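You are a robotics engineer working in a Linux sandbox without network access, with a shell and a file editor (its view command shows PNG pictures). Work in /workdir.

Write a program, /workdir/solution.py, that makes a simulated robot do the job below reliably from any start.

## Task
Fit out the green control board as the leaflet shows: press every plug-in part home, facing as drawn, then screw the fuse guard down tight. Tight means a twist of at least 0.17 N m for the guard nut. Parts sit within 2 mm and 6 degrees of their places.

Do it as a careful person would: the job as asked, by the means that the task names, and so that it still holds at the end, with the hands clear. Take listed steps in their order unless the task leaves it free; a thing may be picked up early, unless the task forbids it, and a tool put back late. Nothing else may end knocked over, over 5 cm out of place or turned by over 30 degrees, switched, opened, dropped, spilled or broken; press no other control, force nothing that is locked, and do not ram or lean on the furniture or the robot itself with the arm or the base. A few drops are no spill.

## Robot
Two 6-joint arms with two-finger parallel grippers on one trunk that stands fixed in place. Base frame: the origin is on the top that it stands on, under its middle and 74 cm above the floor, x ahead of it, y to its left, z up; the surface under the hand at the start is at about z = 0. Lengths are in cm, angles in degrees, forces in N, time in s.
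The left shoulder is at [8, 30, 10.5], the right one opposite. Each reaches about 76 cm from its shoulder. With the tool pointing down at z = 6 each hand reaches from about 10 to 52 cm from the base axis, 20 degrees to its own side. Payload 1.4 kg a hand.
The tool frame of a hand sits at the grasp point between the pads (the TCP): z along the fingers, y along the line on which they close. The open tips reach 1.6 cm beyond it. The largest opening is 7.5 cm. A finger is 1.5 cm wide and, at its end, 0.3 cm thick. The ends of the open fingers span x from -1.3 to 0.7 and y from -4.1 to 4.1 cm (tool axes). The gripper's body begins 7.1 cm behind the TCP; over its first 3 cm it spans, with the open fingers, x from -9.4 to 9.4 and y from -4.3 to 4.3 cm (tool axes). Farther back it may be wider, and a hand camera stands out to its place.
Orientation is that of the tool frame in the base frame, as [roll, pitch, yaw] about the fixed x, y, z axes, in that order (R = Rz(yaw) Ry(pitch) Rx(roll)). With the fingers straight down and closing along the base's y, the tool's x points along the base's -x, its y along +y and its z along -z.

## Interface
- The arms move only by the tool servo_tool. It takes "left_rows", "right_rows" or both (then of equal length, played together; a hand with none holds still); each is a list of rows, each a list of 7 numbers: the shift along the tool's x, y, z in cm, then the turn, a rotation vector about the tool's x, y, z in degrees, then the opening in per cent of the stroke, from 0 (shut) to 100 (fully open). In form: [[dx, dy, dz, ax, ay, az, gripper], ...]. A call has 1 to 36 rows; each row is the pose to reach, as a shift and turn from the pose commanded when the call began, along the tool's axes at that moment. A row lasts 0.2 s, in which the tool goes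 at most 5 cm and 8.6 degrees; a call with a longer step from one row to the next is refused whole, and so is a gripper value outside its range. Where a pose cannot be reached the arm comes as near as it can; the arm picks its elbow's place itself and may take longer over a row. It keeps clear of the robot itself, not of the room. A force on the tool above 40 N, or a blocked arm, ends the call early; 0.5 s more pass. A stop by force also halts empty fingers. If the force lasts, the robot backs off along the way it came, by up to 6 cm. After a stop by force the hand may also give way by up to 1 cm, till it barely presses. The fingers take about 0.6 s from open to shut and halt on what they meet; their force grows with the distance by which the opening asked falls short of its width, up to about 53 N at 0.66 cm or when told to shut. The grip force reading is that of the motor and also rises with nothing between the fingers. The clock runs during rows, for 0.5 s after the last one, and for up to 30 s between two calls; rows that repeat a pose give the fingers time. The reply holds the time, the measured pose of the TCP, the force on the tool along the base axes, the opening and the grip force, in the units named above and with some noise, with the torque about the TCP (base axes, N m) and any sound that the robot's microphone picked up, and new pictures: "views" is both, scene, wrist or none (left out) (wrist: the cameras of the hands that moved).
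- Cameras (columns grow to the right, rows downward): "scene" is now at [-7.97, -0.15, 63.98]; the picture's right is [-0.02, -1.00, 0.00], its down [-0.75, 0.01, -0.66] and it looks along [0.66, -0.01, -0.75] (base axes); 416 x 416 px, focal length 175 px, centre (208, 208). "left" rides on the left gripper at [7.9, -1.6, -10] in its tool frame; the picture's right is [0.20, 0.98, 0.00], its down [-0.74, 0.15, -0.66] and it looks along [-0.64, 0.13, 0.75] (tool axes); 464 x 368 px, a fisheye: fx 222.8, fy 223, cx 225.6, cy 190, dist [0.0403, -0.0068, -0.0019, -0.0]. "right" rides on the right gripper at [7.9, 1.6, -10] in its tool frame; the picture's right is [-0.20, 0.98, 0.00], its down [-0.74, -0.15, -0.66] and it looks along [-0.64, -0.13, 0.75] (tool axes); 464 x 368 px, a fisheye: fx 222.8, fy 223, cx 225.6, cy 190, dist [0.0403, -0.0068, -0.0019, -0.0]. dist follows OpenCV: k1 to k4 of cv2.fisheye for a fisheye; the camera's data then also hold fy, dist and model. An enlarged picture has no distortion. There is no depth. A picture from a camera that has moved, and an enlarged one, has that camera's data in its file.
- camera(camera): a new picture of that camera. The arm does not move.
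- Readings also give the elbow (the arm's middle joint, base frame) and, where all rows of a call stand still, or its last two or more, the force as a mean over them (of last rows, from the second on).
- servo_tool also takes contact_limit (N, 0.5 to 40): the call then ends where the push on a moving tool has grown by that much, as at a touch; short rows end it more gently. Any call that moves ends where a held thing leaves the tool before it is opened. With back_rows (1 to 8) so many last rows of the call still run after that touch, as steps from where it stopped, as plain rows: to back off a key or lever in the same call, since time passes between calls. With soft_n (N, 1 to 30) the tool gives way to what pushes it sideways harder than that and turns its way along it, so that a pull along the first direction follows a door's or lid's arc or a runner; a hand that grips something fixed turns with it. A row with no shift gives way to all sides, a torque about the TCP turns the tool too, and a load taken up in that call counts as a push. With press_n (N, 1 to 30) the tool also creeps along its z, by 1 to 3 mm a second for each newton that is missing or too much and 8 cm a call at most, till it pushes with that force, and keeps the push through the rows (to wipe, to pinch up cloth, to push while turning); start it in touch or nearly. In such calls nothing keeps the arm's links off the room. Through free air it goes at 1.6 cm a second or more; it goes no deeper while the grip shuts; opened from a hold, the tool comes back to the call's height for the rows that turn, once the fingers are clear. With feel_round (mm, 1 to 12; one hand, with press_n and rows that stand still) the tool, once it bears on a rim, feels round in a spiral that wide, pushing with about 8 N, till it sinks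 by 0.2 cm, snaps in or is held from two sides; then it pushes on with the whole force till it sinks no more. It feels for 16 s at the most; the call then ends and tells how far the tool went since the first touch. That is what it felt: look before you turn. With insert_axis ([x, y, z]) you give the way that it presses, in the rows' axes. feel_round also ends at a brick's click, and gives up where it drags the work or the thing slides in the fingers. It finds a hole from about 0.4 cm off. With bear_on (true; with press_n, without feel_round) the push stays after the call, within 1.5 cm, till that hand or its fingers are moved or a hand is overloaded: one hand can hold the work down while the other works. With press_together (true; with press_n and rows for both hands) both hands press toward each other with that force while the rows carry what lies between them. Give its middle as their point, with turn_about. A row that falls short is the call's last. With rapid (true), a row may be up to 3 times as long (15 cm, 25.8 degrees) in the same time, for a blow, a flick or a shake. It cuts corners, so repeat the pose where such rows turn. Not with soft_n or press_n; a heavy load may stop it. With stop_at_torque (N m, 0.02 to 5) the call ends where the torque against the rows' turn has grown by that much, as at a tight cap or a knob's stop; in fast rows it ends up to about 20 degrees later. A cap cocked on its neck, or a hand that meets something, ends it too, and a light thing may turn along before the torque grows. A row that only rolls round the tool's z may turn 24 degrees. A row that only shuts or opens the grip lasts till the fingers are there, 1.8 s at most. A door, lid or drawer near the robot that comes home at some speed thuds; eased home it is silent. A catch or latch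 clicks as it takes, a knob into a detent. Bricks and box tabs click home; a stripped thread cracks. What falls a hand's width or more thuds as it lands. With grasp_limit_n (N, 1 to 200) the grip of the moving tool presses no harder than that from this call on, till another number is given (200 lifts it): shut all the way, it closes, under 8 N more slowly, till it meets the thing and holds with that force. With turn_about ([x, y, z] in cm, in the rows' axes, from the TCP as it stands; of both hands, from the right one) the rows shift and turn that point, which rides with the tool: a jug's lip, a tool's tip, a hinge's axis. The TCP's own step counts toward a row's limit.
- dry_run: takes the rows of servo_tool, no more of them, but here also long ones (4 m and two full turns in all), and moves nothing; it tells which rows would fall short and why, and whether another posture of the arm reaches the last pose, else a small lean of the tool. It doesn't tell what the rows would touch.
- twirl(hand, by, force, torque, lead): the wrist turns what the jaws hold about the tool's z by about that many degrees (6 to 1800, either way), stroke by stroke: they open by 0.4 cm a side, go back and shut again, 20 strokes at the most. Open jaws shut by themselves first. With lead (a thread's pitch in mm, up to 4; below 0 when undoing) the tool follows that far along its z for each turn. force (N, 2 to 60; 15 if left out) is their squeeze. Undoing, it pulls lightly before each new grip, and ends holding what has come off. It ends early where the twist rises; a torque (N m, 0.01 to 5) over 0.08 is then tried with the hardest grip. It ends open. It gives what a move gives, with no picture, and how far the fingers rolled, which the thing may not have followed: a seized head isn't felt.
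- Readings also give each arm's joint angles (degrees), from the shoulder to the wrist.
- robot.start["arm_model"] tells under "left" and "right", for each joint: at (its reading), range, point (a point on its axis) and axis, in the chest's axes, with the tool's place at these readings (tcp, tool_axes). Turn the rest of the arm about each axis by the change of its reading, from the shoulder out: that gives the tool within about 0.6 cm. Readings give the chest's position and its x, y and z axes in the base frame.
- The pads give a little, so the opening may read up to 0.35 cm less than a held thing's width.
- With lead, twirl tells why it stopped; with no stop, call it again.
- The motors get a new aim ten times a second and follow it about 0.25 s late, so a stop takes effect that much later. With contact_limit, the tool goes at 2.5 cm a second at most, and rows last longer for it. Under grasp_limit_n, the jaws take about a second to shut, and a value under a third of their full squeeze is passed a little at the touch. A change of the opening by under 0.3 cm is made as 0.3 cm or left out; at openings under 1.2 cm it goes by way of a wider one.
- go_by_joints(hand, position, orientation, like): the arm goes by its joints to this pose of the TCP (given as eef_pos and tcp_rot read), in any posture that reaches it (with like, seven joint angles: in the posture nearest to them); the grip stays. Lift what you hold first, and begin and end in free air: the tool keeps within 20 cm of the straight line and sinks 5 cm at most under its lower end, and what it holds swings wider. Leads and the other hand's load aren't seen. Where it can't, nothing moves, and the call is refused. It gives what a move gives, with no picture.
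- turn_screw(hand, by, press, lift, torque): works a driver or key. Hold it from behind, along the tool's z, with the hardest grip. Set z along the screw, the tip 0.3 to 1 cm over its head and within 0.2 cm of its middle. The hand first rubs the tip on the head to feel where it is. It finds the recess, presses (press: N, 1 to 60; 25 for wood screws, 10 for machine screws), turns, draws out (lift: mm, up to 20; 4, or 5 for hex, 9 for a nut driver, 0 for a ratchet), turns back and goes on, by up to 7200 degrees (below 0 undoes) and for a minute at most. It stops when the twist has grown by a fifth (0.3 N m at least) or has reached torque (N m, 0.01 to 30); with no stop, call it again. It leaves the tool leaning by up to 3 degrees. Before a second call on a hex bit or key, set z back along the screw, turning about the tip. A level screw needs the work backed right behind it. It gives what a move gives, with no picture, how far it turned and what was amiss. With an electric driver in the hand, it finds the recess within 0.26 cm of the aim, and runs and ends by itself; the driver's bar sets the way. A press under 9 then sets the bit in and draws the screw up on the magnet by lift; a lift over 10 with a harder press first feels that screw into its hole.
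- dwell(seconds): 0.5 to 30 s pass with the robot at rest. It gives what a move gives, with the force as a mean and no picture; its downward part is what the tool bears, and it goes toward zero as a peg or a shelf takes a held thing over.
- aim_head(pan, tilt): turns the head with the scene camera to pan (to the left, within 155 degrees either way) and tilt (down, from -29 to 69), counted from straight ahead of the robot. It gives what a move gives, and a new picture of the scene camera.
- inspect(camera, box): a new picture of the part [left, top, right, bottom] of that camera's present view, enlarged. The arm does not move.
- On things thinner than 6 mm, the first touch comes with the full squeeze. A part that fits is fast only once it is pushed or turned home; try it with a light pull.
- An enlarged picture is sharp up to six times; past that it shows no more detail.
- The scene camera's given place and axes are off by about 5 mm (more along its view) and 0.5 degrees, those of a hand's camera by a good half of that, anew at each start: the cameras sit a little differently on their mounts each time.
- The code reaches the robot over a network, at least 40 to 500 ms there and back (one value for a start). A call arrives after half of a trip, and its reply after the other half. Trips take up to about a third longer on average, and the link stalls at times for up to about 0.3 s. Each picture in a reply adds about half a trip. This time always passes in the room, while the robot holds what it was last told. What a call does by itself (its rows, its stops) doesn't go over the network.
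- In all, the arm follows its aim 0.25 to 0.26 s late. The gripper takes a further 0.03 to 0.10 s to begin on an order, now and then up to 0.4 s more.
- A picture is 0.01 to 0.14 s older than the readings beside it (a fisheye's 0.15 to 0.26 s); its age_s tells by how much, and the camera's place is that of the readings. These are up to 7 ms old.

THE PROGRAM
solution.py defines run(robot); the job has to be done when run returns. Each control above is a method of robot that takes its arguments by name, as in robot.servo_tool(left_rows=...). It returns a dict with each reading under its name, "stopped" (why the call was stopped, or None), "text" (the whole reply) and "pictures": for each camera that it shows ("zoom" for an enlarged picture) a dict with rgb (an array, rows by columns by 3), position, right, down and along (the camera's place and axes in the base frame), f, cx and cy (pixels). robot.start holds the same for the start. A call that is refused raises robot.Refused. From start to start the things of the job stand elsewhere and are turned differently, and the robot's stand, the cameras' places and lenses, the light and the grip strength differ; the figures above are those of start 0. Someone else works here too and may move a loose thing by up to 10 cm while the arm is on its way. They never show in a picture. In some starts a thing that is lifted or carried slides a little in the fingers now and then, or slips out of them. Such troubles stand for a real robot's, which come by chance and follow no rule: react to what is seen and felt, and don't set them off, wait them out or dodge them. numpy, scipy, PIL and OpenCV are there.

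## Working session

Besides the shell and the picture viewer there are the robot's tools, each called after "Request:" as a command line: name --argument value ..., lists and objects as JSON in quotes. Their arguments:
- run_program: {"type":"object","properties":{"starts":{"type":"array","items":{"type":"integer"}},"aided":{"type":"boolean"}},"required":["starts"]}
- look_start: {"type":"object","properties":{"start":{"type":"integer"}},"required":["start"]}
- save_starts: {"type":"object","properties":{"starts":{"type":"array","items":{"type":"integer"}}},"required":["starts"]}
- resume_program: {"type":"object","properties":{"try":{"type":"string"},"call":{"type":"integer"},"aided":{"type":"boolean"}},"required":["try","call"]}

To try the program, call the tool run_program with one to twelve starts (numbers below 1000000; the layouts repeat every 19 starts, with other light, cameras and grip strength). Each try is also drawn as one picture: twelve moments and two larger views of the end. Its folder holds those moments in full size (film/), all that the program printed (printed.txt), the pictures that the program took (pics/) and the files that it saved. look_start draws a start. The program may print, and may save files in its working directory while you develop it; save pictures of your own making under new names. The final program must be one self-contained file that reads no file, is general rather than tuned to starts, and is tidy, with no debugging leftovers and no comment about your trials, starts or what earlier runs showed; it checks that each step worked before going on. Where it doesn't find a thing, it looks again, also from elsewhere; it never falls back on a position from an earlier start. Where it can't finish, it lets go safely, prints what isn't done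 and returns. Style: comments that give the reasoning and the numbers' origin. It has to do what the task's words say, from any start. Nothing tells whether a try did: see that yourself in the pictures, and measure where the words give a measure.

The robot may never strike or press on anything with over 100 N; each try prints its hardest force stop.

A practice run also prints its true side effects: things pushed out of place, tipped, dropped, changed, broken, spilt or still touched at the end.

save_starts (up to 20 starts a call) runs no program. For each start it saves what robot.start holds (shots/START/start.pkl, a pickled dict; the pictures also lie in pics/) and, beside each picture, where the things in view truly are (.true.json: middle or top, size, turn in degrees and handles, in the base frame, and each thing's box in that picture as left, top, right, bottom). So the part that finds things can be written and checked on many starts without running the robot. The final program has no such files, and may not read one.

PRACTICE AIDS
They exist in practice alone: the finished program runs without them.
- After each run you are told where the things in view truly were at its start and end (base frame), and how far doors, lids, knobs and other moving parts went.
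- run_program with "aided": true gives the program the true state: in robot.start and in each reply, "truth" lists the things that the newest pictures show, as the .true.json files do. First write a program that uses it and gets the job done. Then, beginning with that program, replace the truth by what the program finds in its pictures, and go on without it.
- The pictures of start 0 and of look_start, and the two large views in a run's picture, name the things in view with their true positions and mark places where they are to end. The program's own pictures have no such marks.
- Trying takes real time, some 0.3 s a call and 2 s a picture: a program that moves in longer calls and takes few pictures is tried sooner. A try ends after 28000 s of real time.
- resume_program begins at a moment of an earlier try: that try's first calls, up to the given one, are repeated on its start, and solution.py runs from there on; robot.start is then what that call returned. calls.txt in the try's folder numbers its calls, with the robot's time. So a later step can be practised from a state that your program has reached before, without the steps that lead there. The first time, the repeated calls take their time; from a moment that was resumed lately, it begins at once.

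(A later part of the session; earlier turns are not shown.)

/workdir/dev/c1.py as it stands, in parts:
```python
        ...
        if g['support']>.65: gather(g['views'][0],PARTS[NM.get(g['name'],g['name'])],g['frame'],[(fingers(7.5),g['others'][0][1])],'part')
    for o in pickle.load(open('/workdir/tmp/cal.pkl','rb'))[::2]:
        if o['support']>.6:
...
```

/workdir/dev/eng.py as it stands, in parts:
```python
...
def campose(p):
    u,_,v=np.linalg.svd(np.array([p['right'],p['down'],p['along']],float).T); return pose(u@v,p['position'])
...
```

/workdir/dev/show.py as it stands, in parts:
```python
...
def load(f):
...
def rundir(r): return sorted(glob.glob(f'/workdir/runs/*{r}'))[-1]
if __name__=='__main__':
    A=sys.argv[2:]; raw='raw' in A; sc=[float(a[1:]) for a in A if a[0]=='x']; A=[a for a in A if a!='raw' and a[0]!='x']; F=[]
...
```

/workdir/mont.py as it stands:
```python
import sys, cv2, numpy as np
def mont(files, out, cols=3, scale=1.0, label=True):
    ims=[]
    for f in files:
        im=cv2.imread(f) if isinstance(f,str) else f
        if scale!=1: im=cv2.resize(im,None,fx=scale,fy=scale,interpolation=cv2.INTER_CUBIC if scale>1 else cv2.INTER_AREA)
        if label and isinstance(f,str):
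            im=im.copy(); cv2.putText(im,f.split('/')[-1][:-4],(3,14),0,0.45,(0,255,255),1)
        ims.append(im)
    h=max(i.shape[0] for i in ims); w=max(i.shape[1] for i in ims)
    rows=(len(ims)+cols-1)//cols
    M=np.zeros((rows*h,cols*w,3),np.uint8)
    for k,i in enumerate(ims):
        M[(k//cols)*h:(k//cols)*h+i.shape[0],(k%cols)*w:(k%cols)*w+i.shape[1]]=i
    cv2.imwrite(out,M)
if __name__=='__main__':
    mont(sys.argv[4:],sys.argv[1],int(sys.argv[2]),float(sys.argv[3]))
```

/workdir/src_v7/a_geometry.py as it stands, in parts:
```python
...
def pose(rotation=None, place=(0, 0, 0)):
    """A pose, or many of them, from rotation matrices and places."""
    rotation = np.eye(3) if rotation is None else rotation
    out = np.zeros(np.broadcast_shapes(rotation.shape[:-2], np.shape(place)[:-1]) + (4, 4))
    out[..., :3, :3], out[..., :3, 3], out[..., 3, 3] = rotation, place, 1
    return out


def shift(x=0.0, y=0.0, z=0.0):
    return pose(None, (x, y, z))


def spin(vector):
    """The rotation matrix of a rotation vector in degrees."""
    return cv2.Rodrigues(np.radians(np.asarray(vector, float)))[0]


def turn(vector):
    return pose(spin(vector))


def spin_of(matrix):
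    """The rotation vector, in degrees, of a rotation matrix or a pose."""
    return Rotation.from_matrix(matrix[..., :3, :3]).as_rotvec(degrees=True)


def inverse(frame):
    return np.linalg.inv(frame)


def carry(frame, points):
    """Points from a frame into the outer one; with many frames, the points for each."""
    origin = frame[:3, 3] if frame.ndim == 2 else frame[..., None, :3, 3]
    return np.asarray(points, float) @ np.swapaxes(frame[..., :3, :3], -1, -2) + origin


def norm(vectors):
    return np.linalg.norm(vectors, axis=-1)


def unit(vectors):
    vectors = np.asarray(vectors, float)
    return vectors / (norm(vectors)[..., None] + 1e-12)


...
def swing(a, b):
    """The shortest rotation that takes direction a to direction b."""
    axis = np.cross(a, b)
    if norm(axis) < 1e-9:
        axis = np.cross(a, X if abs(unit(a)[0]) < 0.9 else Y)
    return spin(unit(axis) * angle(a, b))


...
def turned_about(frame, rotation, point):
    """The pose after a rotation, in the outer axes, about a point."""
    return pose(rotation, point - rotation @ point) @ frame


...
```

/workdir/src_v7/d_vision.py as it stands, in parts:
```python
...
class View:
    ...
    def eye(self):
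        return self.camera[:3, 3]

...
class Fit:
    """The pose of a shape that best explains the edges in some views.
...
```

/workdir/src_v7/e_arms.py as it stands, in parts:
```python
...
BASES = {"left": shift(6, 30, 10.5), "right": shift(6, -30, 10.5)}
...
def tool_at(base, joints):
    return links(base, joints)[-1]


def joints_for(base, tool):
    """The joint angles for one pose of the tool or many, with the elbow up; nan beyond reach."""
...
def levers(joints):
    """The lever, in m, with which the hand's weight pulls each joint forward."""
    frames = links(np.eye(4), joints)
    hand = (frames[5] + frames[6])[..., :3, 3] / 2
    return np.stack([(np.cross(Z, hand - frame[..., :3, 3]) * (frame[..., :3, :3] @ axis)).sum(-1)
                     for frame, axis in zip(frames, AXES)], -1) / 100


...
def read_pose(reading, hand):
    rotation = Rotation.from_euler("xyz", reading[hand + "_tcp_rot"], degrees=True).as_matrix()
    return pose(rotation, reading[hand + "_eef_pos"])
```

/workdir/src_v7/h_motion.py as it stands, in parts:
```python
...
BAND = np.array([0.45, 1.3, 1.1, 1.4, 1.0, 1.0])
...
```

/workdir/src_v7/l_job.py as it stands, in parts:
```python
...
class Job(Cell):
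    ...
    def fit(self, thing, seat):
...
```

View /workdir/tmp/a.png

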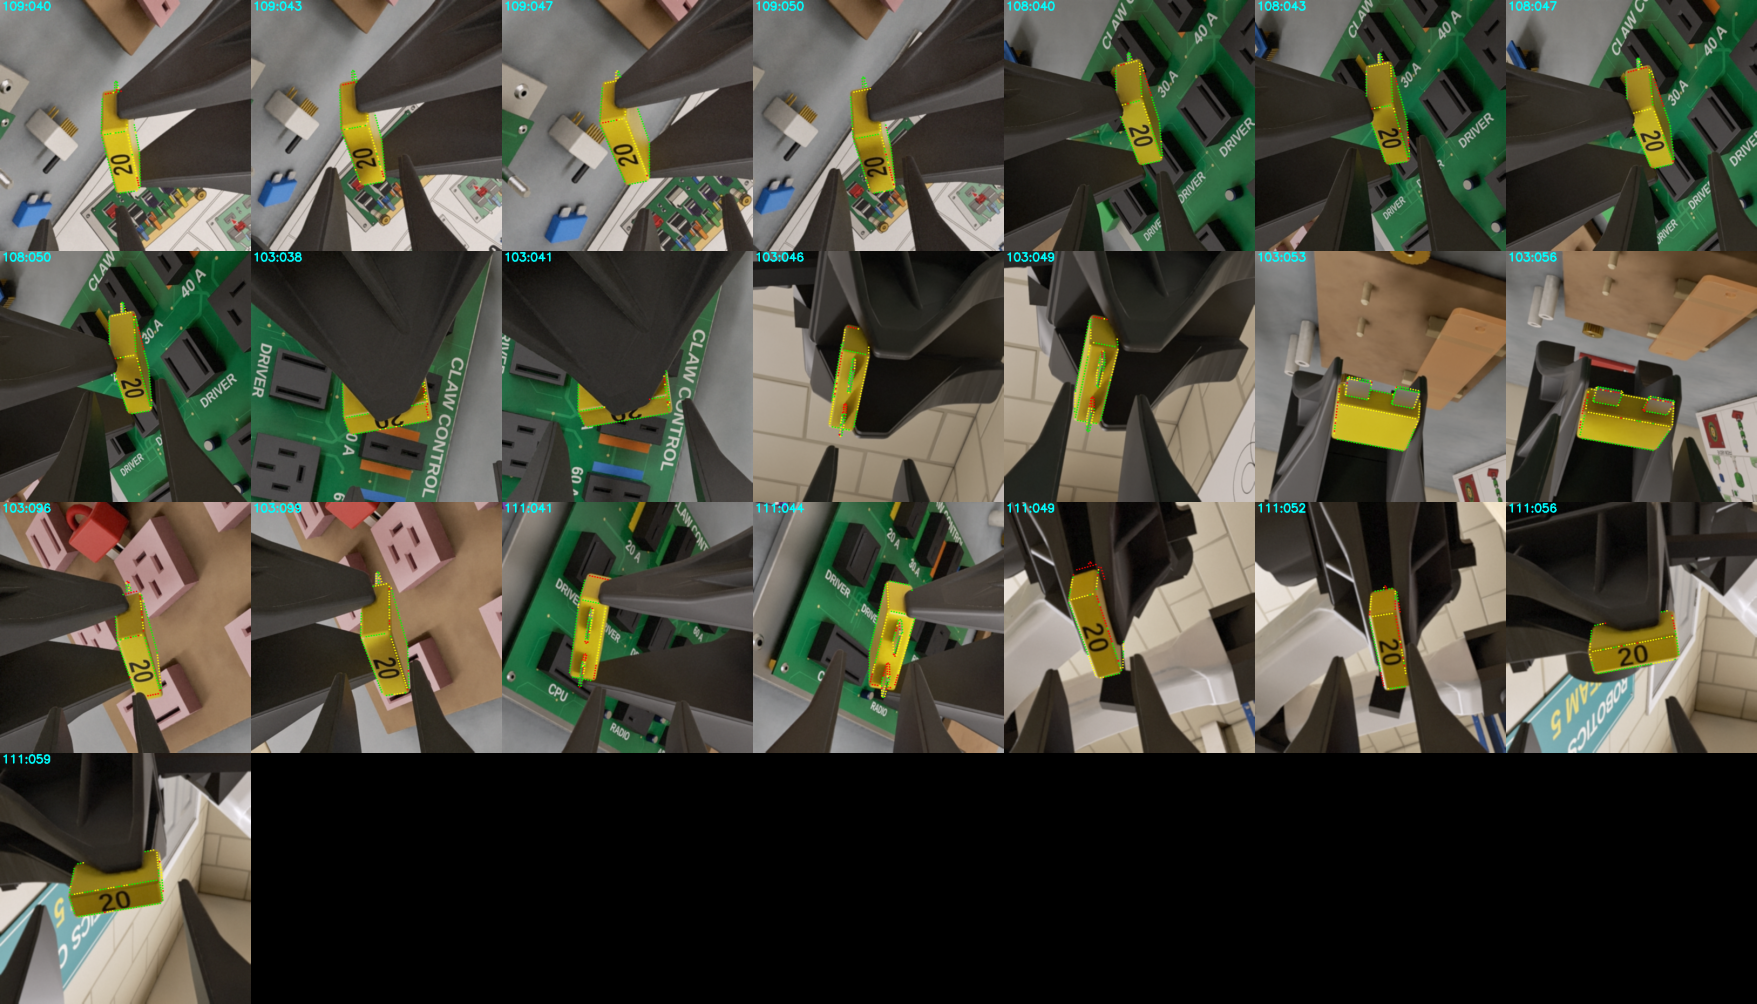

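```bash
cd /workdir/dev; cat > h4.py <<'EOF'
from show import *
for run in sys.argv[1:]:
  for f in sorted(glob.glob(rundir(run)+'/d/*_follow_*')):
    d=load(f)
    if len(d['views'])>1:
        print(os.path.basename(f)[:-4],'two views z %.2f'%carry(d['frame'],d['shape'].middle)[2]); continue
    v=d['views'][0]; p=v.picture; sh=d['shape']; m=carry(d['frame'],sh.middle); r=unit(m-v.eye)
    free=Fit([v],sh,d['frame'],d['others'],.15,(3,3,3,5,5,5))
    loc=carry(inverse(p['tool']),m)
    print(os.path.basename(f)[:-4],p['hand'],'w %.1f'%p['width'],'z %.2f'%m[2],'dist %.1f'%norm(m-v.eye),'free %+.2f +-%.2f'%((free.pivot-m)@r,np.sqrt(r@free.covariance[:3,:3]@r)),'from guess %+.2f'%((m-carry(d['guess'],sh.middle))@r),'in tool',loc.round(2))
EOF
python h4.py 024_start108 024_start109 024_start103 | grep yellow | head -70
```

```text
0035_follow_yellow_fuse two views z 0.46
0036_follow_yellow_fuse left w 3.8 z 0.49 dist 17.6 free -0.14 +-0.07 from guess -0.28 in tool [-0.52  0.72  5.68]
0037_follow_yellow_fuse left w 3.8 z 0.60 dist 15.6 free -0.01 +-0.06 from guess -0.06 in tool [-0.83  0.41  3.2 ]
0038_follow_yellow_fuse left w 2.8 z 3.02 dist 14.7 free +0.16 +-0.09 from guess +0.29 in tool [-1.11 -0.02  1.97]
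0039_follow_yellow_fuse left w 2.8 z 9.31 dist 14.7 free -0.02 +-0.07 from guess -0.08 in tool [-1.07 -0.02  1.9 ]
0042_follow_yellow_fuse right w 1.8 z 9.16 dist 18.8 free -0.15 +-0.09 from guess -0.06 in tool [-0.13  0.36  6.87]
0045_follow_yellow_fuse right w 1.8 z 9.19 dist 16.5 free -0.09 +-0.10 from guess -0.03 in tool [ 0.14 -0.07  4.27]
0046_follow_yellow_fuse left w 2.8 z 9.06 dist 14.6 free -0.01 +-0.07 from guess -0.03 in tool [-1.05 -0.03  1.88]
0049_follow_yellow_fuse right w 1.8 z 8.78 dist 18.4 free -0.04 +-0.10 from guess -0.05 in tool [-0.27 -1.15  6.07]
0052_follow_yellow_fuse right w 1.8 z 8.18 dist 17.6 free -0.94 +-0.13 from guess -0.01 in tool [-0.74 -0.09  5.1 ]
0053_follow_yellow_fuse right w 0.8 z 7.91 dist 14.7 free -0.23 +-0.09 from guess -0.15 in tool [-0.15  0.01  1.98]
0054_follow_yellow_fuse right w 0.8 z 5.03 dist 14.7 free -0.17 +-0.16 from guess +0.00 in tool [-0.16  0.01  1.98]
0035_follow_yellow_fuse two views z 1.90
0036_follow_yellow_fuse left w 3.8 z 2.11 dist 17.5 free -0.03 +-0.06 from guess -0.34 in tool [ 0.81 -0.6   5.52]
0037_follow_yellow_fuse left w 3.8 z 2.10 dist 15.8 free +0.01 +-0.06 from guess +0.04 in tool [-0.53 -0.18  2.88]
0038_follow_yellow_fuse left w 2.8 z 5.15 dist 14.4 free +0.04 +-0.07 from guess +0.10 in tool [-0.28 -0.06  1.34]
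0039_follow_yellow_fuse left w 2.8 z 12.17 dist 14.4 free -0.02 +-0.05 from guess -0.04 in tool [-0.26 -0.06  1.31]
0042_follow_yellow_fuse right w 1.9 z 12.17 dist 19.1 free -0.19 +-0.13 from guess -0.03 in tool [0.17 1.34 6.51]
0045_follow_yellow_fuse right w 1.9 z 11.38 dist 18.6 free -1.27 +-0.16 from guess -0.02 in tool [-0.71 -0.4   5.44]
0046_follow_yellow_fuse left w 2.8 z 12.11 dist 14.4 free +0.00 +-0.05 from guess -0.01 in tool [-0.25 -0.06  1.31]
0049_follow_yellow_fuse right w 1.9 z 11.66 dist 20.7 free -0.51 +-0.14 from guess -0.04 in tool [-0.1  -2.29  7.83]
0052_follow_yellow_fuse right w 1.9 z 11.37 dist 18.4 free -1.01 +-0.27 from guess -0.02 in tool [-0.85 -0.2   5.14]
0053_follow_yellow_fuse right w 0.8 z 10.39 dist 14.9 free -0.13 +-0.06 from guess -0.35 in tool [ 0.94 -0.    2.12]
0054_follow_yellow_fuse right w 0.8 z 5.17 dist 14.8 free -0.06 +-0.14 from guess -0.09 in tool [0.99 0.01 2.05]
0033_follow_yellow_fuse two views z 0.55
0034_follow_yellow_fuse left w 3.0 z 0.72 dist 17.9 free -0.07 +-0.09 from guess -0.31 in tool [-0.22  0.27  5.62]
0035_follow_yellow_fuse left w 3.0 z 0.53 dist 16.1 free +0.12 +-0.08 from guess +0.30 in tool [0.09 0.6  3.74]
0036_follow_yellow_fuse left w 2.0 z 3.36 dist 14.2 free +0.01 +-0.05 from guess +0.08 in tool [0.34 0.38 1.62]
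0037_follow_yellow_fuse left w 2.0 z 9.69 dist 14.2 free -0.00 +-0.05 from guess -0.02 in tool [0.35 0.38 1.6 ]
0040_follow_yellow_fuse right w 3.8 z 9.24 dist 19.8 free -0.14 +-0.52 from guess -0.01 in tool [ 0.68 -1.62  7.13]
0043_follow_yellow_fuse right w 3.8 z 8.74 dist 17.4 free +0.06 +-0.19 from guess -0.00 in tool [-0.14 -0.16  4.26]
0044_follow_yellow_fuse right w 2.8 z 10.05 dist 13.4 free -0.06 +-0.03 from guess -1.37 in tool [1.17 0.04 0.45]
0045_follow_yellow_fuse right w 2.8 z 21.73 dist 13.4 free +0.05 +-0.04 from guess -0.01 in tool [1.18 0.04 0.44]
0048_follow_yellow_fuse left w 1.8 z 22.02 dist 18.5 free -1.82 +-0.22 from guess -0.00 in tool [ 0.06 -0.67  6.54]
0051_follow_yellow_fuse left w 1.8 z 22.40 dist 17.4 free -1.42 +-0.26 from guess -0.01 in tool [-0.9  -0.04  4.77]
0052_follow_yellow_fuse right w 2.8 z 12.65 dist 13.4 free -0.00 +-0.03 from guess -0.03 in tool [1.19 0.04 0.41]
0055_follow_yellow_fuse left w 3.8 z 12.38 dist 17.5 free -0.74 +-0.09 from guess -0.03 in tool [ 2.11 -0.83  6.29]
0058_follow_yellow_fuse left w 3.8 z 12.38 dist 15.4 free -0.49 +-0.06 from guess -0.06 in tool [0.01 0.19 2.89]
0063_follow_yellow_fuse two views z 0.58
0064_follow_yellow_fuse left w 3.8 z 0.50 dist 17.7 free -0.05 +-0.07 from guess +0.02 in tool [0.07 0.1  5.56]
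0065_follow_yellow_fuse left w 3.8 z 0.53 dist 15.5 free -0.01 +-0.05 from guess +0.02 in tool [-0.32 -0.16  2.84]
0070_follow_yellow_fuse two views z 0.69
0071_follow_yellow_fuse left w 3.8 z 0.59 dist 17.9 free -0.00 +-0.05 from guess -0.08 in tool [-0.05  0.02  5.81]
0072_follow_yellow_fuse left w 3.8 z 0.54 dist 15.8 free -0.01 +-0.05 from guess +0.03 in tool [-0.8   0.01  2.91]
0077_follow_yellow_fuse two views z 0.56
0078_follow_yellow_fuse left w 3.8 z 0.47 dist 17.7 free +0.00 +-0.05 from guess +0.07 in tool [ 0.1  -0.24  5.59]
0079_follow_yellow_fuse left w 3.8 z 0.44 dist 15.5 free +0.00 +-0.05 from guess +0.02 in tool [-0.34 -0.17  2.91]
0084_follow_yellow_fuse two views z 0.63
0085_follow_yellow_fuse left w 3.8 z 0.50 dist 17.9 free +0.00 +-0.05 from guess +0.00 in tool [-0.29 -0.1   5.67]
0086_follow_yellow_fuse left w 3.8 z 0.52 dist 15.7 free -0.01 +-0.05 from guess -0.00 in tool [-0.62 -0.05  2.92]
0091_follow_yellow_fuse two views z 0.57
0092_follow_yellow_fuse left w 3.8 z 0.51 dist 18.1 free -0.02 +-0.06 from guess -0.09 in tool [0.63 0.88 6.14]
0093_follow_yellow_fuse left w 3.8 z 0.54 dist 15.4 free -0.00 +-0.05 from guess -0.04 in tool [0.54 0.04 3.27]
0094_follow_yellow_fuse left w 2.8 z 3.52 dist 13.7 free +0.00 +-0.03 from guess +0.03 in tool [ 0.55 -0.05  1.23]
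0095_follow_yellow_fuse left w 2.8 z 9.08 dist 13.7 free +0.01 +-0.04 from guess +0.05 in tool [ 0.52 -0.05  1.27]
0098_follow_yellow_fuse right w 1.8 z 8.38 dist 20.6 free -0.25 +-0.49 from guess -0.01 in tool [-1.27  0.93  7.51]
0101_follow_yellow_fuse right w 1.8 z 8.60 dist 16.7 free -0.08 +-0.15 from guess -0.02 in tool [0.22 0.2  3.81]
0102_follow_yellow_fuse right w 0.8 z 8.67 dist 15.0 free -0.02 +-0.07 from guess -0.13 in tool [ 0.09 -0.01  1.6 ]
0103_follow_yellow_fuse right w 0.8 z 5.12 dist 14.9 free -0.07 +-0.15 from guess -0.08 in tool [0.14 0.01 1.54]
```

```bash
cd /workdir/dev; cat > h5.py <<'EOF'
from show import *
import collections
R=collections.defaultdict(dict); seen=set()
for f in sorted(glob.glob('/workdir/runs/0[12]*/d/*_fingers.pkl')):
    d=load(f); v=d['views'][0]; p=v.picture
    if 'given' not in p: continue
    start=f.split('/')[3].split('_')[1]
    key=(start,p['hand']); w=round(p['width']*2)/2
    if w in R[key]: continue
    tool=inverse(v.camera)@d['frame']      # tool in camera
    giv=inverse(p['given'])
    tip=carry(tool,Z); r=unit(tip)
    R[key][w]=np.r_[(tip-carry(giv,Z))@swing(Z,r),spin_of(tool@inverse(giv)),p['width']]
W=sorted({w for r in R.values() for w in r})
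for k,r in R.items(): print(k,[round(float(r[w][2]),2) if w in r else None for w in W])
for w in W:
    a=np.array([r[w] for r in R.values() if w in r]); b=np.array([r[w]-np.mean(list(r.values()),0) for r in R.values() if w in r]); print(w,len(a),'mean',a.mean(0).round(2),'sd',a.std(0).round(2)[:3],'rel',b.mean(0).round(2)[:3],b.std(0).round(2)[:3])
EOF
python h5.py
```

```text
('start0', 'left') [0.21, -0.0, -0.03, -0.14]
('start0', 'right') [0.62, 0.28, 0.43, 0.3]
('start12', 'left') [-0.38, -0.32, -0.4, -0.5]
('start12', 'right') [0.73, 0.79, 0.7, 0.65]
('start2', 'left') [0.5, 0.48, 0.31, 0.29]
('start2', 'right') [0.32, 0.27, 0.22, 0.1]
('start5', 'left') [0.46, 0.56, 0.47, 0.41]
('start5', 'right') [0.12, 0.18, 0.16, 0.06]
('start8', 'left') [0.07, 0.06, -0.04, -0.19]
('start8', 'right') [0.4, 0.41, 0.32, 0.27]
('start21', 'left') [0.89, 0.9, 0.76, 0.76]
('start21', 'right') [0.31, 0.32, 0.32, 0.24]
('start22', 'left') [-0.2, -0.21, -0.18, -0.27]
('start22', 'right') [0.51, 0.47, 0.49, 0.41]
('start24', 'left') [0.1, 0.09, 0.1, 0.15]
('start24', 'right') [0.56, 0.55, 0.56, 0.62]
('start27', 'left') [-0.25, -0.33, -0.53, -0.54]
('start27', 'right') [0.78, 0.73, 0.75, 0.85]
('start103', 'left') [0.08, 0.04, 0.08, 0.04]
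('start103', 'right') [0.93, 0.92, 1.0, 0.89]
('start108', 'left') [-0.04, 0.02, -0.24, -0.48]
('start108', 'right') [0.33, 0.24, 0.3, 0.15]
('start109', 'left') [0.21, 0.21, 0.22, 0.08]
('start109', 'right') [0.93, 0.91, 0.95, 0.89]
('start111', 'left') [0.17, 0.28, 0.13, 0.15]
('start111', 'right') [0.55, 0.55, 0.48, 0.54]
1.5 26 mean [-0.03 -0.05  0.34 -0.35  0.03  0.01  1.5 ] sd [0.22 0.13 0.35] rel [-0.02  0.01  0.05] [0.12 0.01 0.07]
2.0 26 mean [ 0.   -0.06  0.32 -0.3   0.06  0.03  2.01] sd [0.16 0.12 0.35] rel [ 0.01 -0.    0.03] [0.04 0.01 0.06]
3.0 26 mean [-0.   -0.06  0.28 -0.26  0.04  0.04  3.  ] sd [0.16 0.12 0.38] rel [ 0.01 -0.   -0.01] [0.04 0.01 0.04]
4.0 26 mean [-0.   -0.07  0.22 -0.26  0.09  0.04  4.  ] sd [0.16 0.12 0.41] rel [ 0.01 -0.01 -0.07] [0.04 0.02 0.07]
```

```bash
cd /workdir/dev; ls -t | head -30 | tr '\n' ' '; cat c8.py 2>/dev/null | head -60; cat ../src/e_arms.py
```

```text
h5.py h4.py h3.py h2.py h1.py ho.py hooks.py lint.py eng.py p3.py p2.py k3.py k2.py k1.py r2.py n1.py r1.py plot.py p1.py s1b.py f8.py s1.py j2.py j1.py f7.py f6.py col.py c8.py ed.py f5.py import re
s=open('c7.py').read().split('z=np.zeros(6)')[0].replace("E[h]=dict(","E[h]=dict(ty=s['ty'][pt],dist=norm(s['tr']-C[:,:3,3])[pt],")
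s=s.replace('tool_at(h,','tool_at(BASES[h],').replace('joints_for(h,','joints_for(BASES[h],')
import c5
_l=c5.links; _j=c5.joints_for
c5.links=lambda h,q:_l(c5.BASES[h],q); c5.joints_for=lambda h,t:_j(c5.BASES[h],t)
exec(s.replace('from c5 import *','from c5 import *\njoints_for=_j'))
F=np.array([0,.04,.04,.25,.2,0]); R=[]
for k in(0,2,5,12):
    x,c,E=solve(k,F,F,[.1,.1,.1,.15,.15,.3],np.zeros(3),1)
    for e in E.values(): R+=list(zip(e['ty'],100*e['al']/e['dist']))
R=np.array(R)
for i,t in enumerate(TYPES): r=R[R[:,0]==i,1]; print(t,len(r),np.percentile(r,[25,50,75]).round(1))


# ----------------------------------------------------------------------------------------------
# The arms' geometry, from robot.start["arm_model"]. Joint angles here count from a straight arm
# that points up; the readings' third joint, which is fixed, is left out.
# ----------------------------------------------------------------------------------------------

BASES = {"left": shift(6, 30, 10.5), "right": shift(6, -30, 10.5)}
SHOULDER, UPPER_ARM, FOREARM, WRIST = 2.0, 26.4, 25.22, 7.43
TOOL = np.array([4.4, 0.0, 16.59])
# The elbow is kept bent by 14 degrees or more, as a straight arm can't be steered outward.
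LIMITS = np.array([[-125, -88, 14, -74.3, -88, -118], [125, 118, 161.3, 101.7, 88, 118]])
AXES = [Z, Y, Y, Y, -X, Z]
LINKS = [(0, 0, 0), (SHOULDER, 0, 0), (0, 0, UPPER_ARM), (0, 0, FOREARM), (0, 0, WRIST), (0, 0, 0)]


def links(base, joints):
    """The poses of the six links and of the tool, for one set of joint angles or many."""
    joints = np.radians(joints)
    frame, frames = base, []
    for i, (axis, link) in enumerate(zip(AXES, LINKS)):
        across = np.cross(np.eye(3), axis)
        step = np.zeros(joints.shape[:-1] + (4, 4)) + pose(None, link)
        a = joints[..., i, None, None]
        step[..., :3, :3] += np.sin(a) * across + (1 - np.cos(a)) * (across @ across)
        frame = frame @ step
        frames.append(frame)
    return frames + [frame @ pose(None, TOOL)]


def tool_at(base, joints):
    return links(base, joints)[-1]


def joints_for(base, tool):
    """The joint angles for one pose of the tool or many, with the elbow up; nan beyond reach."""
    tool = inverse(base) @ tool
    x, z = tool[..., :3, 0], tool[..., :3, 2]
    wrist = tool[..., :3, 3] - tool[..., :3, :3] @ TOOL
    pan = np.arctan2(wrist[..., 1], wrist[..., 0])
    ahead = np.stack([np.cos(pan), np.sin(pan), 0 * pan], -1)
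    side = np.cross(Z, ahead)
    swerve = (z * side).sum(-1)
    along = unit(z - swerve[..., None] * side)
    end = wrist - WRIST * along
    out, up = (end * ahead).sum(-1) - SHOULDER, end[..., 2]
    bend = (out ** 2 + up ** 2 - UPPER_ARM ** 2 - FOREARM ** 2) / (2 * UPPER_ARM * FOREARM)
    elbow = np.arccos(np.where(np.abs(bend) < 1, bend, np.nan))
    lift = np.arctan2(out, up) - np.arctan2(FOREARM * np.sin(elbow), UPPER_ARM + FOREARM * np.cos(elbow))
    nod = (np.arctan2((along * ahead).sum(-1), along[..., 2]) - lift - elbow + np.pi) % (2 * np.pi) - np.pi
    level = np.cross(side, along)
    roll = np.arctan2((x * np.cross(z, level)).sum(-1), (x * level).sum(-1))
    return np.degrees(np.stack([pan, lift, elbow, nod, np.arcsin(np.clip(swerve, -1, 1)), roll], -1))


def levers(joints):
    """The lever, in m, with which the hand's weight pulls each joint forward."""
    frames = links(np.eye(4), joints)
    hand = (frames[5] + frames[6])[..., :3, 3] / 2
    return np.stack([(np.cross(Z, hand - frame[..., :3, 3]) * (frame[..., :3, :3] @ axis)).sum(-1)
                     for frame, axis in zip(frames, AXES)], -1) / 100


def leeway(joints):
    """How many degrees the joint that is nearest to a limit has left.

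    With the wrist over the base, a pose no longer tells which way the arm faces; 5 cm from there counts as a limit.
    """
    out = SHOULDER + np.sin(np.radians(np.cumsum(joints[..., 1:4], -1))) @ [UPPER_ARM, FOREARM, WRIST]
    left = np.minimum(joints - LIMITS[0], LIMITS[1] - joints).min(-1)
    return np.nan_to_num(np.minimum(left, 3 * (out - 5)), nan=-99.0)


def camera_pose(picture):
    u, _, v = np.linalg.svd(np.array([picture["right"], picture["down"], picture["along"]], float).T)
    return pose(u @ v, picture["position"])


def read_pose(reading, hand):
    rotation = Rotation.from_euler("xyz", reading[hand + "_tcp_rot"], degrees=True).as_matrix()
    return pose(rotation, reading[hand + "_eef_pos"])
```

```bash
cd /workdir/dev; cat > cal0.py <<'EOF'
from show import *
out={}
for D in sorted(glob.glob('/workdir/runs/0[12]*')):
    k=int(D.split('start')[1])
    if k in out: continue
    S=[]
    for f in sorted(glob.glob(D+'/d/*_fingers.pkl')+glob.glob(D+'/d/*_calibration.pkl')):
        d=load(f); v=d['views'][0]; p=v.picture
        if 'given' not in p or d['support']<.45: continue
        if d['name']=='board': fit=Fit([v],d['shape'],d['frame'],d['others'],.3,(2,2,2,5,5,5))
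        else: fit=Fit([v],d['shape'],d['frame'],(),.2,(.4,)*3+(.6,)*3,pivot=d['frame'][:3,3])
        S.append(dict(hand=p['hand'],board=d['name']=='board',read=p['read'],aim=p['aim'],given=p['given'],cam=v.camera,frame=d['frame'],pivot=fit.pivot,cov=fit.covariance,force=p['force']))
    if len(S)>10:
        st=pickle.load(open(f'/workdir/shots/{k%19}/start.pkl','rb'))
        out[k]=dict(S=S,home={h:joints_for(BASES[h],read_pose(st,h)) for h in BASES}); print(k,len(S))
pickle.dump(out,open('/workdir/tmp/cal.pkl','wb'))
EOF
python cal0.py | tr '\n' ' '; cat > cal1.py <<'EOF'
from eng import *
DATA=pickle.load(open('/workdir/tmp/cal.pkl','rb'))
def prep(k,bias):
    A={}
    for h in BASES:
        S=[s for s in DATA[k]['S'] if s['hand']==h]; g=lambda n:np.array([s[n] for s in S])
        seen=inverse(g('cam'))@g('frame'); b=g('board')
        for i in np.flatnonzero(~b): seen[i]=shift(*-bias*carry(seen[i],Z))@seen[i]
        W=np.linalg.inv(np.linalg.cholesky(4*g('cov')+np.diag([.04]*3+[.12]*3)**2))
        A[h]=dict(b=b,read=g('read'),lag=g('aim')-g('read'),lever=levers(g('read')),seen=seen,frame=g('frame'),pivot=g('pivot'),W=W,given=S[0]['given'],home=DATA[k]['home'][h])
    return A
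def solve(k,feats,bias=0.02,usual=None,rest=None):
    """feats: list of (fn(a)->n x 6, usual6, spread6)"""
    A=prep(k,bias); fr=A['left']['frame'][A['left']['b']][-1]; first=pose(spin(np.degrees(np.arctan2(fr[1,0],fr[0,0]))*Z),fr[:3,3]*[1,1,0])
    rest=rest or [(0,.3),(0,.3),(0,.4),(0,.3),(0,.3),(0,.3),(0,.2),(0,.2),(0,.25),(.1,.35),(-.9,.45),(0,.01)]
    arm=[(.1,.5),(.1,.5),(0,.5),(1.8,1.8),(0,1.6),(0,2.6)]+rest+[p for _,u,s in feats for p in zip(u,s)]
    usual,spread=np.transpose([(0,3)]*3+arm*2); F={h:np.array([f(a) for f,_,_ in feats]) for h,a in A.items()}
    def mis(x,raw=False):
        board=shift(*x[:2])@first@turn(x[2]*Z); M=[(x-usual)/spread]; R=[]
        for (h,a),own in zip(A.items(),x[3:].reshape(2,-1)):
            off,mount,whole,*co=own.reshape(-1,6)
            read,true=tool_at(BASES[h],np.array([a['home'],a['home']+off]))[:,:3,3]
            base=turned_about(shift(*read-true+whole[:3])@BASES[h],spin(whole[3:]),read)
            tool=tool_at(base,a['read']+off+(np.array(co)[:,None]*F[h]).sum(0))
            th=np.where(a['b'][:,None,None],board,tool)
            e=a['frame']@inverse(th)@tool@a['given']@pose(spin(mount[3:]),mount[:3])@a['seen']@inverse(a['frame'])
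            e=np.c_[carry(e,a['pivot'][:,None])[:,0]-a['pivot'],spin_of(e)]; R.append(e[a['b']]); M.append((a['W']@e[...,None]).ravel())
        return R if raw else np.concatenate(M)
    x=usual.copy()
    for _ in range(5):
        m=mis(x); J=np.array([mis(x+1e-3*d)-m for d in np.eye(len(x))])/1e-3; x=x-np.linalg.solve(J@J.T,J@m)
    m=mis(x); ev=m@m+np.linalg.slogdet(J@J.T)[1]+2*np.log(spread).sum()
    return x,ev,(m[len(x):]**2).mean()**.5,mis(x,True)
lever=(lambda a:a['lever'],[0,1.3,0,1.2,.5,0],[.01,1,.8,2.5,2,.01])
pull=(lambda a:-np.clip(a['lag']/(.85*BAND),-1,1),[.16,.06,.06,.12,.11,.13],[.1,.1,.1,.15,.15,.3])
def report(tag,feats,**k):
    R=[solve(s,feats,**k) for s in DATA]; X=np.array([r[0][3:].reshape(2,-1) for r in R]).reshape(2*len(R),-1,6)
    print(tag,'ev %.0f'%sum(r[1] for r in R),'rms',np.round([r[2] for r in R],2)); return X,R
if __name__=='__main__':
    for b in (0,.01,.02,.03):
        X,R=report('bias %.2f'%b,[lever,pull],bias=b)
        if b==.02: print(X.mean(0).round(2)); print(X.std(0).round(2))
    for w in (.02,.06):
        X,R=report('tanh %.2f'%w,[lever,pull,(lambda a:np.tanh(a['lever']/w),[0]*6,[.01,.01,.01,.5,.5,.5])]); print(X.mean(0)[3:].round(2)); print(X.std(0)[3:].round(2))
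    X,R=report('lag',[lever,pull,(lambda a:a['lag'],[0]*6,[.2]*6)]); print(X.mean(0)[3:].round(2)); print(X.std(0)[3:].round(2))
    X,R=report('scale',[lever,pull,(lambda a:(a['read']-a['home'])/100,[0]*6,[.5]*6)]); print(X.mean(0)[3:].round(2)); print(X.std(0)[3:].round(2))
EOF
time python cal1.py
```

```text
0 20 12 22 2 22 5 20 8 22 21 22 22 22 24 22 27 22 103 22 108 22 109 22 111 22 bias 0.00 ev 3962 rms [0.88 0.56 0.87 0.98 0.77 0.61 1.07 0.97 1.06 0.76 0.74 0.52 1.08]
bias 0.01 ev 3849 rms [0.83 0.48 0.84 0.98 0.7  0.58 1.09 0.92 1.   0.72 0.67 0.47 1.06]
bias 0.02 ev 3869 rms [0.82 0.48 0.84 1.01 0.67 0.6  1.13 0.91 0.97 0.72 0.64 0.49 1.06]
[[ 0.04  0.1   0.12  1.34 -0.14 -0.14]
 [ 0.01  0.1  -0.01  0.13 -0.06 -0.03]
 [ 0.    0.    0.22  0.06 -0.95 -0.  ]
 [ 0.    0.82 -0.16  1.65  0.5  -0.  ]
 [ 0.16  0.06  0.05  0.09  0.18  0.11]]
[[0.25 0.21 0.33 1.73 1.22 2.57]
 [0.15 0.12 0.36 0.19 0.16 0.14]
 [0.06 0.1  0.1  0.25 0.22 0.  ]
 [0.   0.43 0.54 2.94 1.05 0.  ]
 [0.08 0.06 0.11 0.11 0.2  0.26]]
bias 0.03 ev 4020 rms [0.84 0.53 0.87 1.06 0.7  0.67 1.19 0.93 0.98 0.77 0.66 0.57 1.08]
tanh 0.02 ev 3865 rms [0.79 0.46 0.82 0.9  0.61 0.56 0.97 0.82 0.9  0.63 0.61 0.44 1.03]
[[ 0.    0.84 -0.16  0.97  0.48 -0.  ]
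 [ 0.15  0.07  0.05  0.09  0.15  0.14]
 [ 0.   -0.   -0.    0.11  0.07 -0.08]]
[[0.   0.51 0.49 2.62 1.1  0.  ]
 [0.08 0.05 0.11 0.11 0.2  0.27]
 [0.   0.   0.   0.21 0.21 0.24]]
tanh 0.06 ev 3868 rms [0.8  0.47 0.83 0.98 0.62 0.59 1.07 0.84 0.93 0.64 0.62 0.46 1.04]
[[ 0.    0.87 -0.19  0.76  0.47 -0.  ]
 [ 0.15  0.07  0.05  0.08  0.17  0.13]
 [ 0.   -0.   -0.    0.16  0.04 -0.1 ]]
[[0.   0.47 0.51 2.65 0.5  0.  ]
 [0.08 0.05 0.11 0.11 0.21 0.26]
 [0.   0.   0.   0.28 0.22 0.26]]
lag ev 3702 rms [0.6  0.46 0.77 0.78 0.66 0.59 0.91 0.86 0.74 0.52 0.61 0.47 0.86]
[[ 0.    0.81 -0.17  1.7   0.5  -0.  ]
 [ 0.15  0.06  0.05  0.1   0.09  0.09]
 [-0.02 -0.02 -0.   -0.   -0.07 -0.02]]
[[0.   0.37 0.47 2.48 1.07 0.  ]
 [0.07 0.02 0.04 0.08 0.13 0.12]
 [0.08 0.08 0.12 0.1  0.24 0.14]]
scale ev 3883 rms [0.74 0.46 0.83 0.9  0.64 0.59 0.99 0.87 0.9  0.68 0.63 0.45 1.05]
[[ 0.    0.92 -0.19  1.57  0.52  0.  ]
 [ 0.16  0.07  0.05  0.09  0.18  0.13]
 [ 0.    0.26  0.06 -0.13 -0.07  0.05]]
[[0.   0.31 0.33 2.36 1.11 0.  ]
 [0.07 0.06 0.1  0.11 0.19 0.25]
 [0.24 0.22 0.25 0.19 0.33 0.14]]
real	0m51.912s
user	0m51.418s
sys	0m0.036s
```

```bash
cd /workdir/dev; cat > cal2.py <<'EOF'
from cal1 import *
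import cal1
for w in (.3,1.5,3):
    p=(lambda a:-np.clip(a['lag']/(w*BAND),-1,1)*max(1,w/1.2),pull[1],pull[2]); X,R=report('pull %.1f'%w,[lever,p],bias=.017)
for j in range(6):
    s=np.full(6,.001); s[j]=.2
    X,R=report('lag%d'%j,[lever,pull,(lambda a:a['lag'],[0]*6,s)],bias=.017); print(X[:,4:,j].T.round(2)) if j==4 else 0
X,R=report('base',[lever,pull],bias=.017)
k=list(DATA).index(111); A=prep(111,.017)
for h,r in zip(A,R[k][3]):
    a=A[h]; print(np.c_[r,a['lag'][a['b']],a['lever'][a['b']][:,3:5]].round(2))
print(X[2*k].round(2))
EOF
time python cal2.py
```

```text
pull 0.3 ev 3907 rms [0.85 0.5  0.8  0.98 0.67 0.58 1.13 0.93 0.99 0.69 0.68 0.49 1.15]
pull 1.5 ev 3723 rms [0.81 0.48 0.87 0.87 0.68 0.59 0.99 0.89 0.88 0.65 0.64 0.51 0.96]
pull 3.0 ev 3670 rms [0.75 0.49 0.88 0.83 0.68 0.59 0.91 0.87 0.84 0.61 0.65 0.53 0.92]
lag0 ev 3853 rms [0.81 0.47 0.83 1.   0.68 0.59 1.11 0.89 0.96 0.71 0.64 0.48 1.03]
lag1 ev 3867 rms [0.8  0.47 0.83 0.99 0.68 0.59 1.11 0.91 0.97 0.71 0.65 0.47 1.05]
lag2 ev 3841 rms [0.81 0.47 0.82 0.99 0.67 0.59 1.11 0.9  0.95 0.7  0.65 0.48 0.99]
lag3 ev 3845 rms [0.81 0.47 0.83 1.   0.68 0.59 1.09 0.9  0.9  0.72 0.65 0.48 1.02]
lag4 ev 3668 rms [0.63 0.46 0.81 0.82 0.66 0.59 0.97 0.9  0.82 0.56 0.62 0.47 0.97]
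[[ 0.33  0.13  0.21  0.03  0.32 -0.1  -0.08  0.04  0.04  0.1   0.18  0.08 -0.03 -0.12  0.06  0.11  0.3   0.23 -0.2   0.09  0.08  0.19  0.16  0.12  0.08  0.16]
 [ 0.43  0.04  0.03 -0.05  0.14  0.01 -0.58 -0.01 -0.14 -0.02 -0.04 -0.01 -0.26 -0.5   0.13 -0.14  0.34  0.37 -0.36  0.02 -0.22  0.06  0.   -0.1  -0.45 -0.25]]
lag5 ev 3838 rms [0.81 0.47 0.79 0.98 0.67 0.59 1.08 0.91 0.98 0.7  0.65 0.48 1.04]
base ev 3850 rms [0.82 0.47 0.83 1.   0.68 0.59 1.12 0.91 0.97 0.71 0.65 0.48 1.06]
[[ 0.1  -0.04 -0.01 -0.17 -0.25  0.05 -0.06  0.82 -0.96  0.9  -1.45 -0.94  0.08  0.04]
 [ 0.01  0.02  0.06 -0.01  0.04 -0.13 -0.27  1.1  -0.55  0.7   1.12  1.22  0.05 -0.05]
 [ 0.19 -0.77 -0.46  1.3  -0.91  0.72  0.18 -0.94  1.29 -2.8  -1.68  1.53  0.11 -0.03]
 [-0.   -0.07 -0.05 -0.01  0.12 -0.23  0.22  0.96 -0.3   0.3  -1.32 -1.24  0.04  0.05]
 [ 0.04  0.16  0.01  0.02  0.27  0.11  0.35 -0.62 -0.64 -0.21  1.73 -1.12  0.07  0.01]
 [-0.12 -0.   -0.05 -0.64  0.24 -0.2   0.14 -1.6   0.97 -1.98 -1.59 -1.15  0.09  0.04]
 [-0.12  0.07 -0.02 -0.45  0.38  0.29 -0.1   0.38 -1.06  0.48  0.81  0.64  0.08 -0.05]]
[[ 0.02 -0.04 -0.05  0.3  -0.09 -0.05 -0.42  0.55  0.97  1.5   1.26  1.53  0.05 -0.05]
 [ 0.04  0.02  0.06 -0.12 -0.03 -0.36  0.5   0.19  1.08  1.59 -1.37 -1.15 -0.03  0.07]
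 [-0.03  0.09 -0.03 -0.26  0.34  0.24 -1.46  0.07  0.95 -1.83  2.53 -2.63  0.09  0.02]
 [-0.13  0.04  0.07  0.2   0.29  0.18  0.38  0.18  1.29  1.45 -1.2   1.09  0.05  0.01]
 [ 0.03 -0.06  0.04  0.    0.46  0.   -0.31  0.9  -1.77  1.51  1.16 -1.56  0.03  0.  ]
 [ 0.02 -0.   -0.03  0.16 -0.11  0.23 -0.67 -0.27  1.33  1.27  1.47  1.1   0.02 -0.06]
 [ 0.04 -0.06 -0.06  0.04 -0.06 -0.17  0.07 -0.24 -0.95 -1.72 -1.72  1.28  0.07 -0.03]]
[[ 0.03 -0.    0.65  0.62  0.07 -4.69]
 [ 0.2   0.3   0.07  0.24 -0.27  0.08]
 [-0.03 -0.07  0.06 -0.04 -1.24 -0.  ]
 [ 0.    0.34  1.63  8.59 -1.61  0.  ]
 [ 0.31 -0.07 -0.39  0.03  0.68  0.47]]
real	1m2.134s
user	1m1.659s
sys	0m0.078s
```

```bash
cd /workdir/dev; cat > h6.py <<'EOF'
from show import *
import collections
R=collections.defaultdict(list)
for run in sys.argv[1:]:
  for f in sorted(glob.glob(rundir(run)+'/d/*')):
    if 'tiles' in f: continue
    d=pickle.load(open(f,'rb'))
    for v in d['views']:
        p=v['p']
        if 'given' not in p: continue
        q=joints_for(BASES[p['hand']],campose(p)@inverse(p['given'])); dq=q-p['read']
        R[run].append(np.abs(dq).max())
        if 'calib' in f and run.endswith('111'): print(os.path.basename(f),dq.round(2),(p['aim']-p['read']).round(1),p.get('age_s'))
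  print(run,np.percentile(R[run],[50,75,90,100]).round(2))
print(p.keys())
EOF
python h6.py 024_start111 024_start103 018_start22; head -c 1500 ../runs/024_start111/calls.txt; sed -n 20,32p ../runs/024_start111/calls.txt | cut -c1-160
```

```text
0003_calibration.pkl [-0.13 -0.24  0.52 -0.4   0.11 -0.3 ] [-0.1  0.8 -1.   0.9 -1.4 -0.9] 0.205
0004_calibration.pkl [-0.19  0.88 -1.6   0.94  0.24  0.03] [-0.3  1.1 -0.6  0.7  1.1  1.2] 0.206
0006_calibration.pkl [-0.3   0.25 -0.22 -0.71  0.1   0.3 ] [ 0.2 -0.9  1.3 -2.8 -1.7  1.5] 0.194
0008_calibration.pkl [-0.17  0.45 -0.83  0.3   0.03 -0.26] [ 0.2  1.  -0.3  0.3 -1.3 -1.2] 0.196
0009_calibration.pkl [-0.03  0.22 -0.41  0.14  0.33 -0.16] [ 0.4 -0.6 -0.6 -0.2  1.7 -1.1] 0.207
0011_calibration.pkl [-0.08  0.08  0.02 -0.55 -0.2  -0.2 ] [ 0.1 -1.6  1.  -2.  -1.6 -1.1] 0.198
0013_calibration.pkl [-0.17  0.27 -0.25  0.04  0.22 -0.03] [-0.1  0.4 -1.1  0.5  0.8  0.6] 0.19
0014_calibration.pkl [-0.1   0.11 -0.02 -0.01  0.26  0.08] [-0.4  0.5  1.   1.5  1.3  1.5] 0.191
0015_calibration.pkl [-0.06 -0.1   0.08  0.06 -0.22 -0.11] [ 0.5  0.2  1.1  1.6 -1.4 -1.1] 0.18
0017_calibration.pkl [-0.34 -0.11  0.09 -0.25  0.56 -0.71] [-1.5  0.1  1.  -1.8  2.5 -2.6] 0.194
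0019_calibration.pkl [ 0.3  -0.   -0.04  0.24 -0.22  0.21] [ 0.4  0.2  1.3  1.4 -1.2  1.1] 0.197
0020_calibration.pkl [-0.01 -0.04  0.01 -0.01  0.02 -0.46] [-0.3  0.9 -1.8  1.5  1.2 -1.6] 0.188
0022_calibration.pkl [ 0.04  0.04 -0.05  0.17  0.17  0.12] [-0.7 -0.3  1.3  1.3  1.5  1.1] 0.184
0024_calibration.pkl [-0.05  0.14  0.01 -0.27 -0.28  0.1 ] [ 0.1 -0.2 -1.  -1.7 -1.7  1.3] 0.195
024_start111 [0.29 0.55 0.82 1.65]
024_start103 [0.35 0.47 0.58 1.19]
018_start22 [0.22 0.43 0.63 1.81]
dict_keys(['position', 'right', 'down', 'along', 'f', 'cx', 'cy', 'age_s', 'rgb', 'hand', 'aim', 'read', 'given', 'width', 'force', 'tool'])
1 0.8 s go_by_joints
2 2.0 s servo_tool
3 4.4 s servo_tool
4 5.2 s go_by_joints
5 6.4 s servo_tool
6 8.6 s servo_tool
7 10.0 s aim_head
8 10.1 s inspect
9 10.4 s inspect
10 10.6 s inspect
11 10.7 s inspect
12 10.8 s inspect
13 11.0 s inspect
14 11.1 s inspect
15 11.2 s inspect
16 11.4 s inspect
17 11.5 s inspect
18 16.7 s servo_tool
19 16.8 s inspect
20 19.3 s servo_tool
21 21.5 s servo_tool
22 21.6 s inspect
23 21.9 s inspect
24 23.4 s servo_tool
25 23.5 s inspect
26 23.7 s inspect
27 26.9 s servo_tool
28 27.0 s inspect
29 28.7 s servo_tool
30 28.8 s inspect
31 29.1 s inspect
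32 31.0 s servo_tool
33 31.1 s inspect
34 31.3 s inspect
35 34.1 s servo_tool
36 36.5 s servo_tool
37 37.7 s servo_tool
38 37.8 s inspect
39 40.6 s servo_tool
40 42.4 s servo_tool
41 44.4 s servo_tool
42 46.4 s servo_tool
43 46.5 s inspect
44 49.1 s servo_tool
45 51.1 s servo_tool
46 53.1 s servo_tool
47 55.3 s servo_tool
48 55.4 s inspect
49 55.6 s inspect
50 57.4 s servo_tool
51 57.5 s inspect
52 57.8 s inspect
53 61.1 s servo_tool
54 63.3 s servo_tool
55 63.3 s inspect
56 65.8 s servo_tool
57 65.9 s inspect
58 66.2 s inspect
59 69.3 s servo_tool
60 72.1 s servo_tool
61 72.2 s inspect
62 72.5 s inspect
63 74.1 s servo_tool
64 74.2 s inspect
65 77.0 s servo_tool
66 78.1 s aim_head
67 78.2 s inspect
68 78.4 s inspect
69 78.5 s inspect
70 78.6 s inspect
71 78.8 s inspect
72 78.9 s inspect
73 79.0 s inspect
74 79.2 s inspect
75 79.3 s inspect
76 79.4 s inspect
77 101.9 s servo_tool
78 101.9 s inspect
79 120 19.3 s servo_tool
21 21.5 s servo_tool
22 21.6 s inspect
23 21.9 s inspect
24 23.4 s servo_tool
25 23.5 s inspect
26 23.7 s inspect
27 26.9 s servo_tool
28 27.0 s inspect
29 28.7 s servo_tool
30 28.8 s inspect
31 29.1 s inspect
32 31.0 s servo_tool
```

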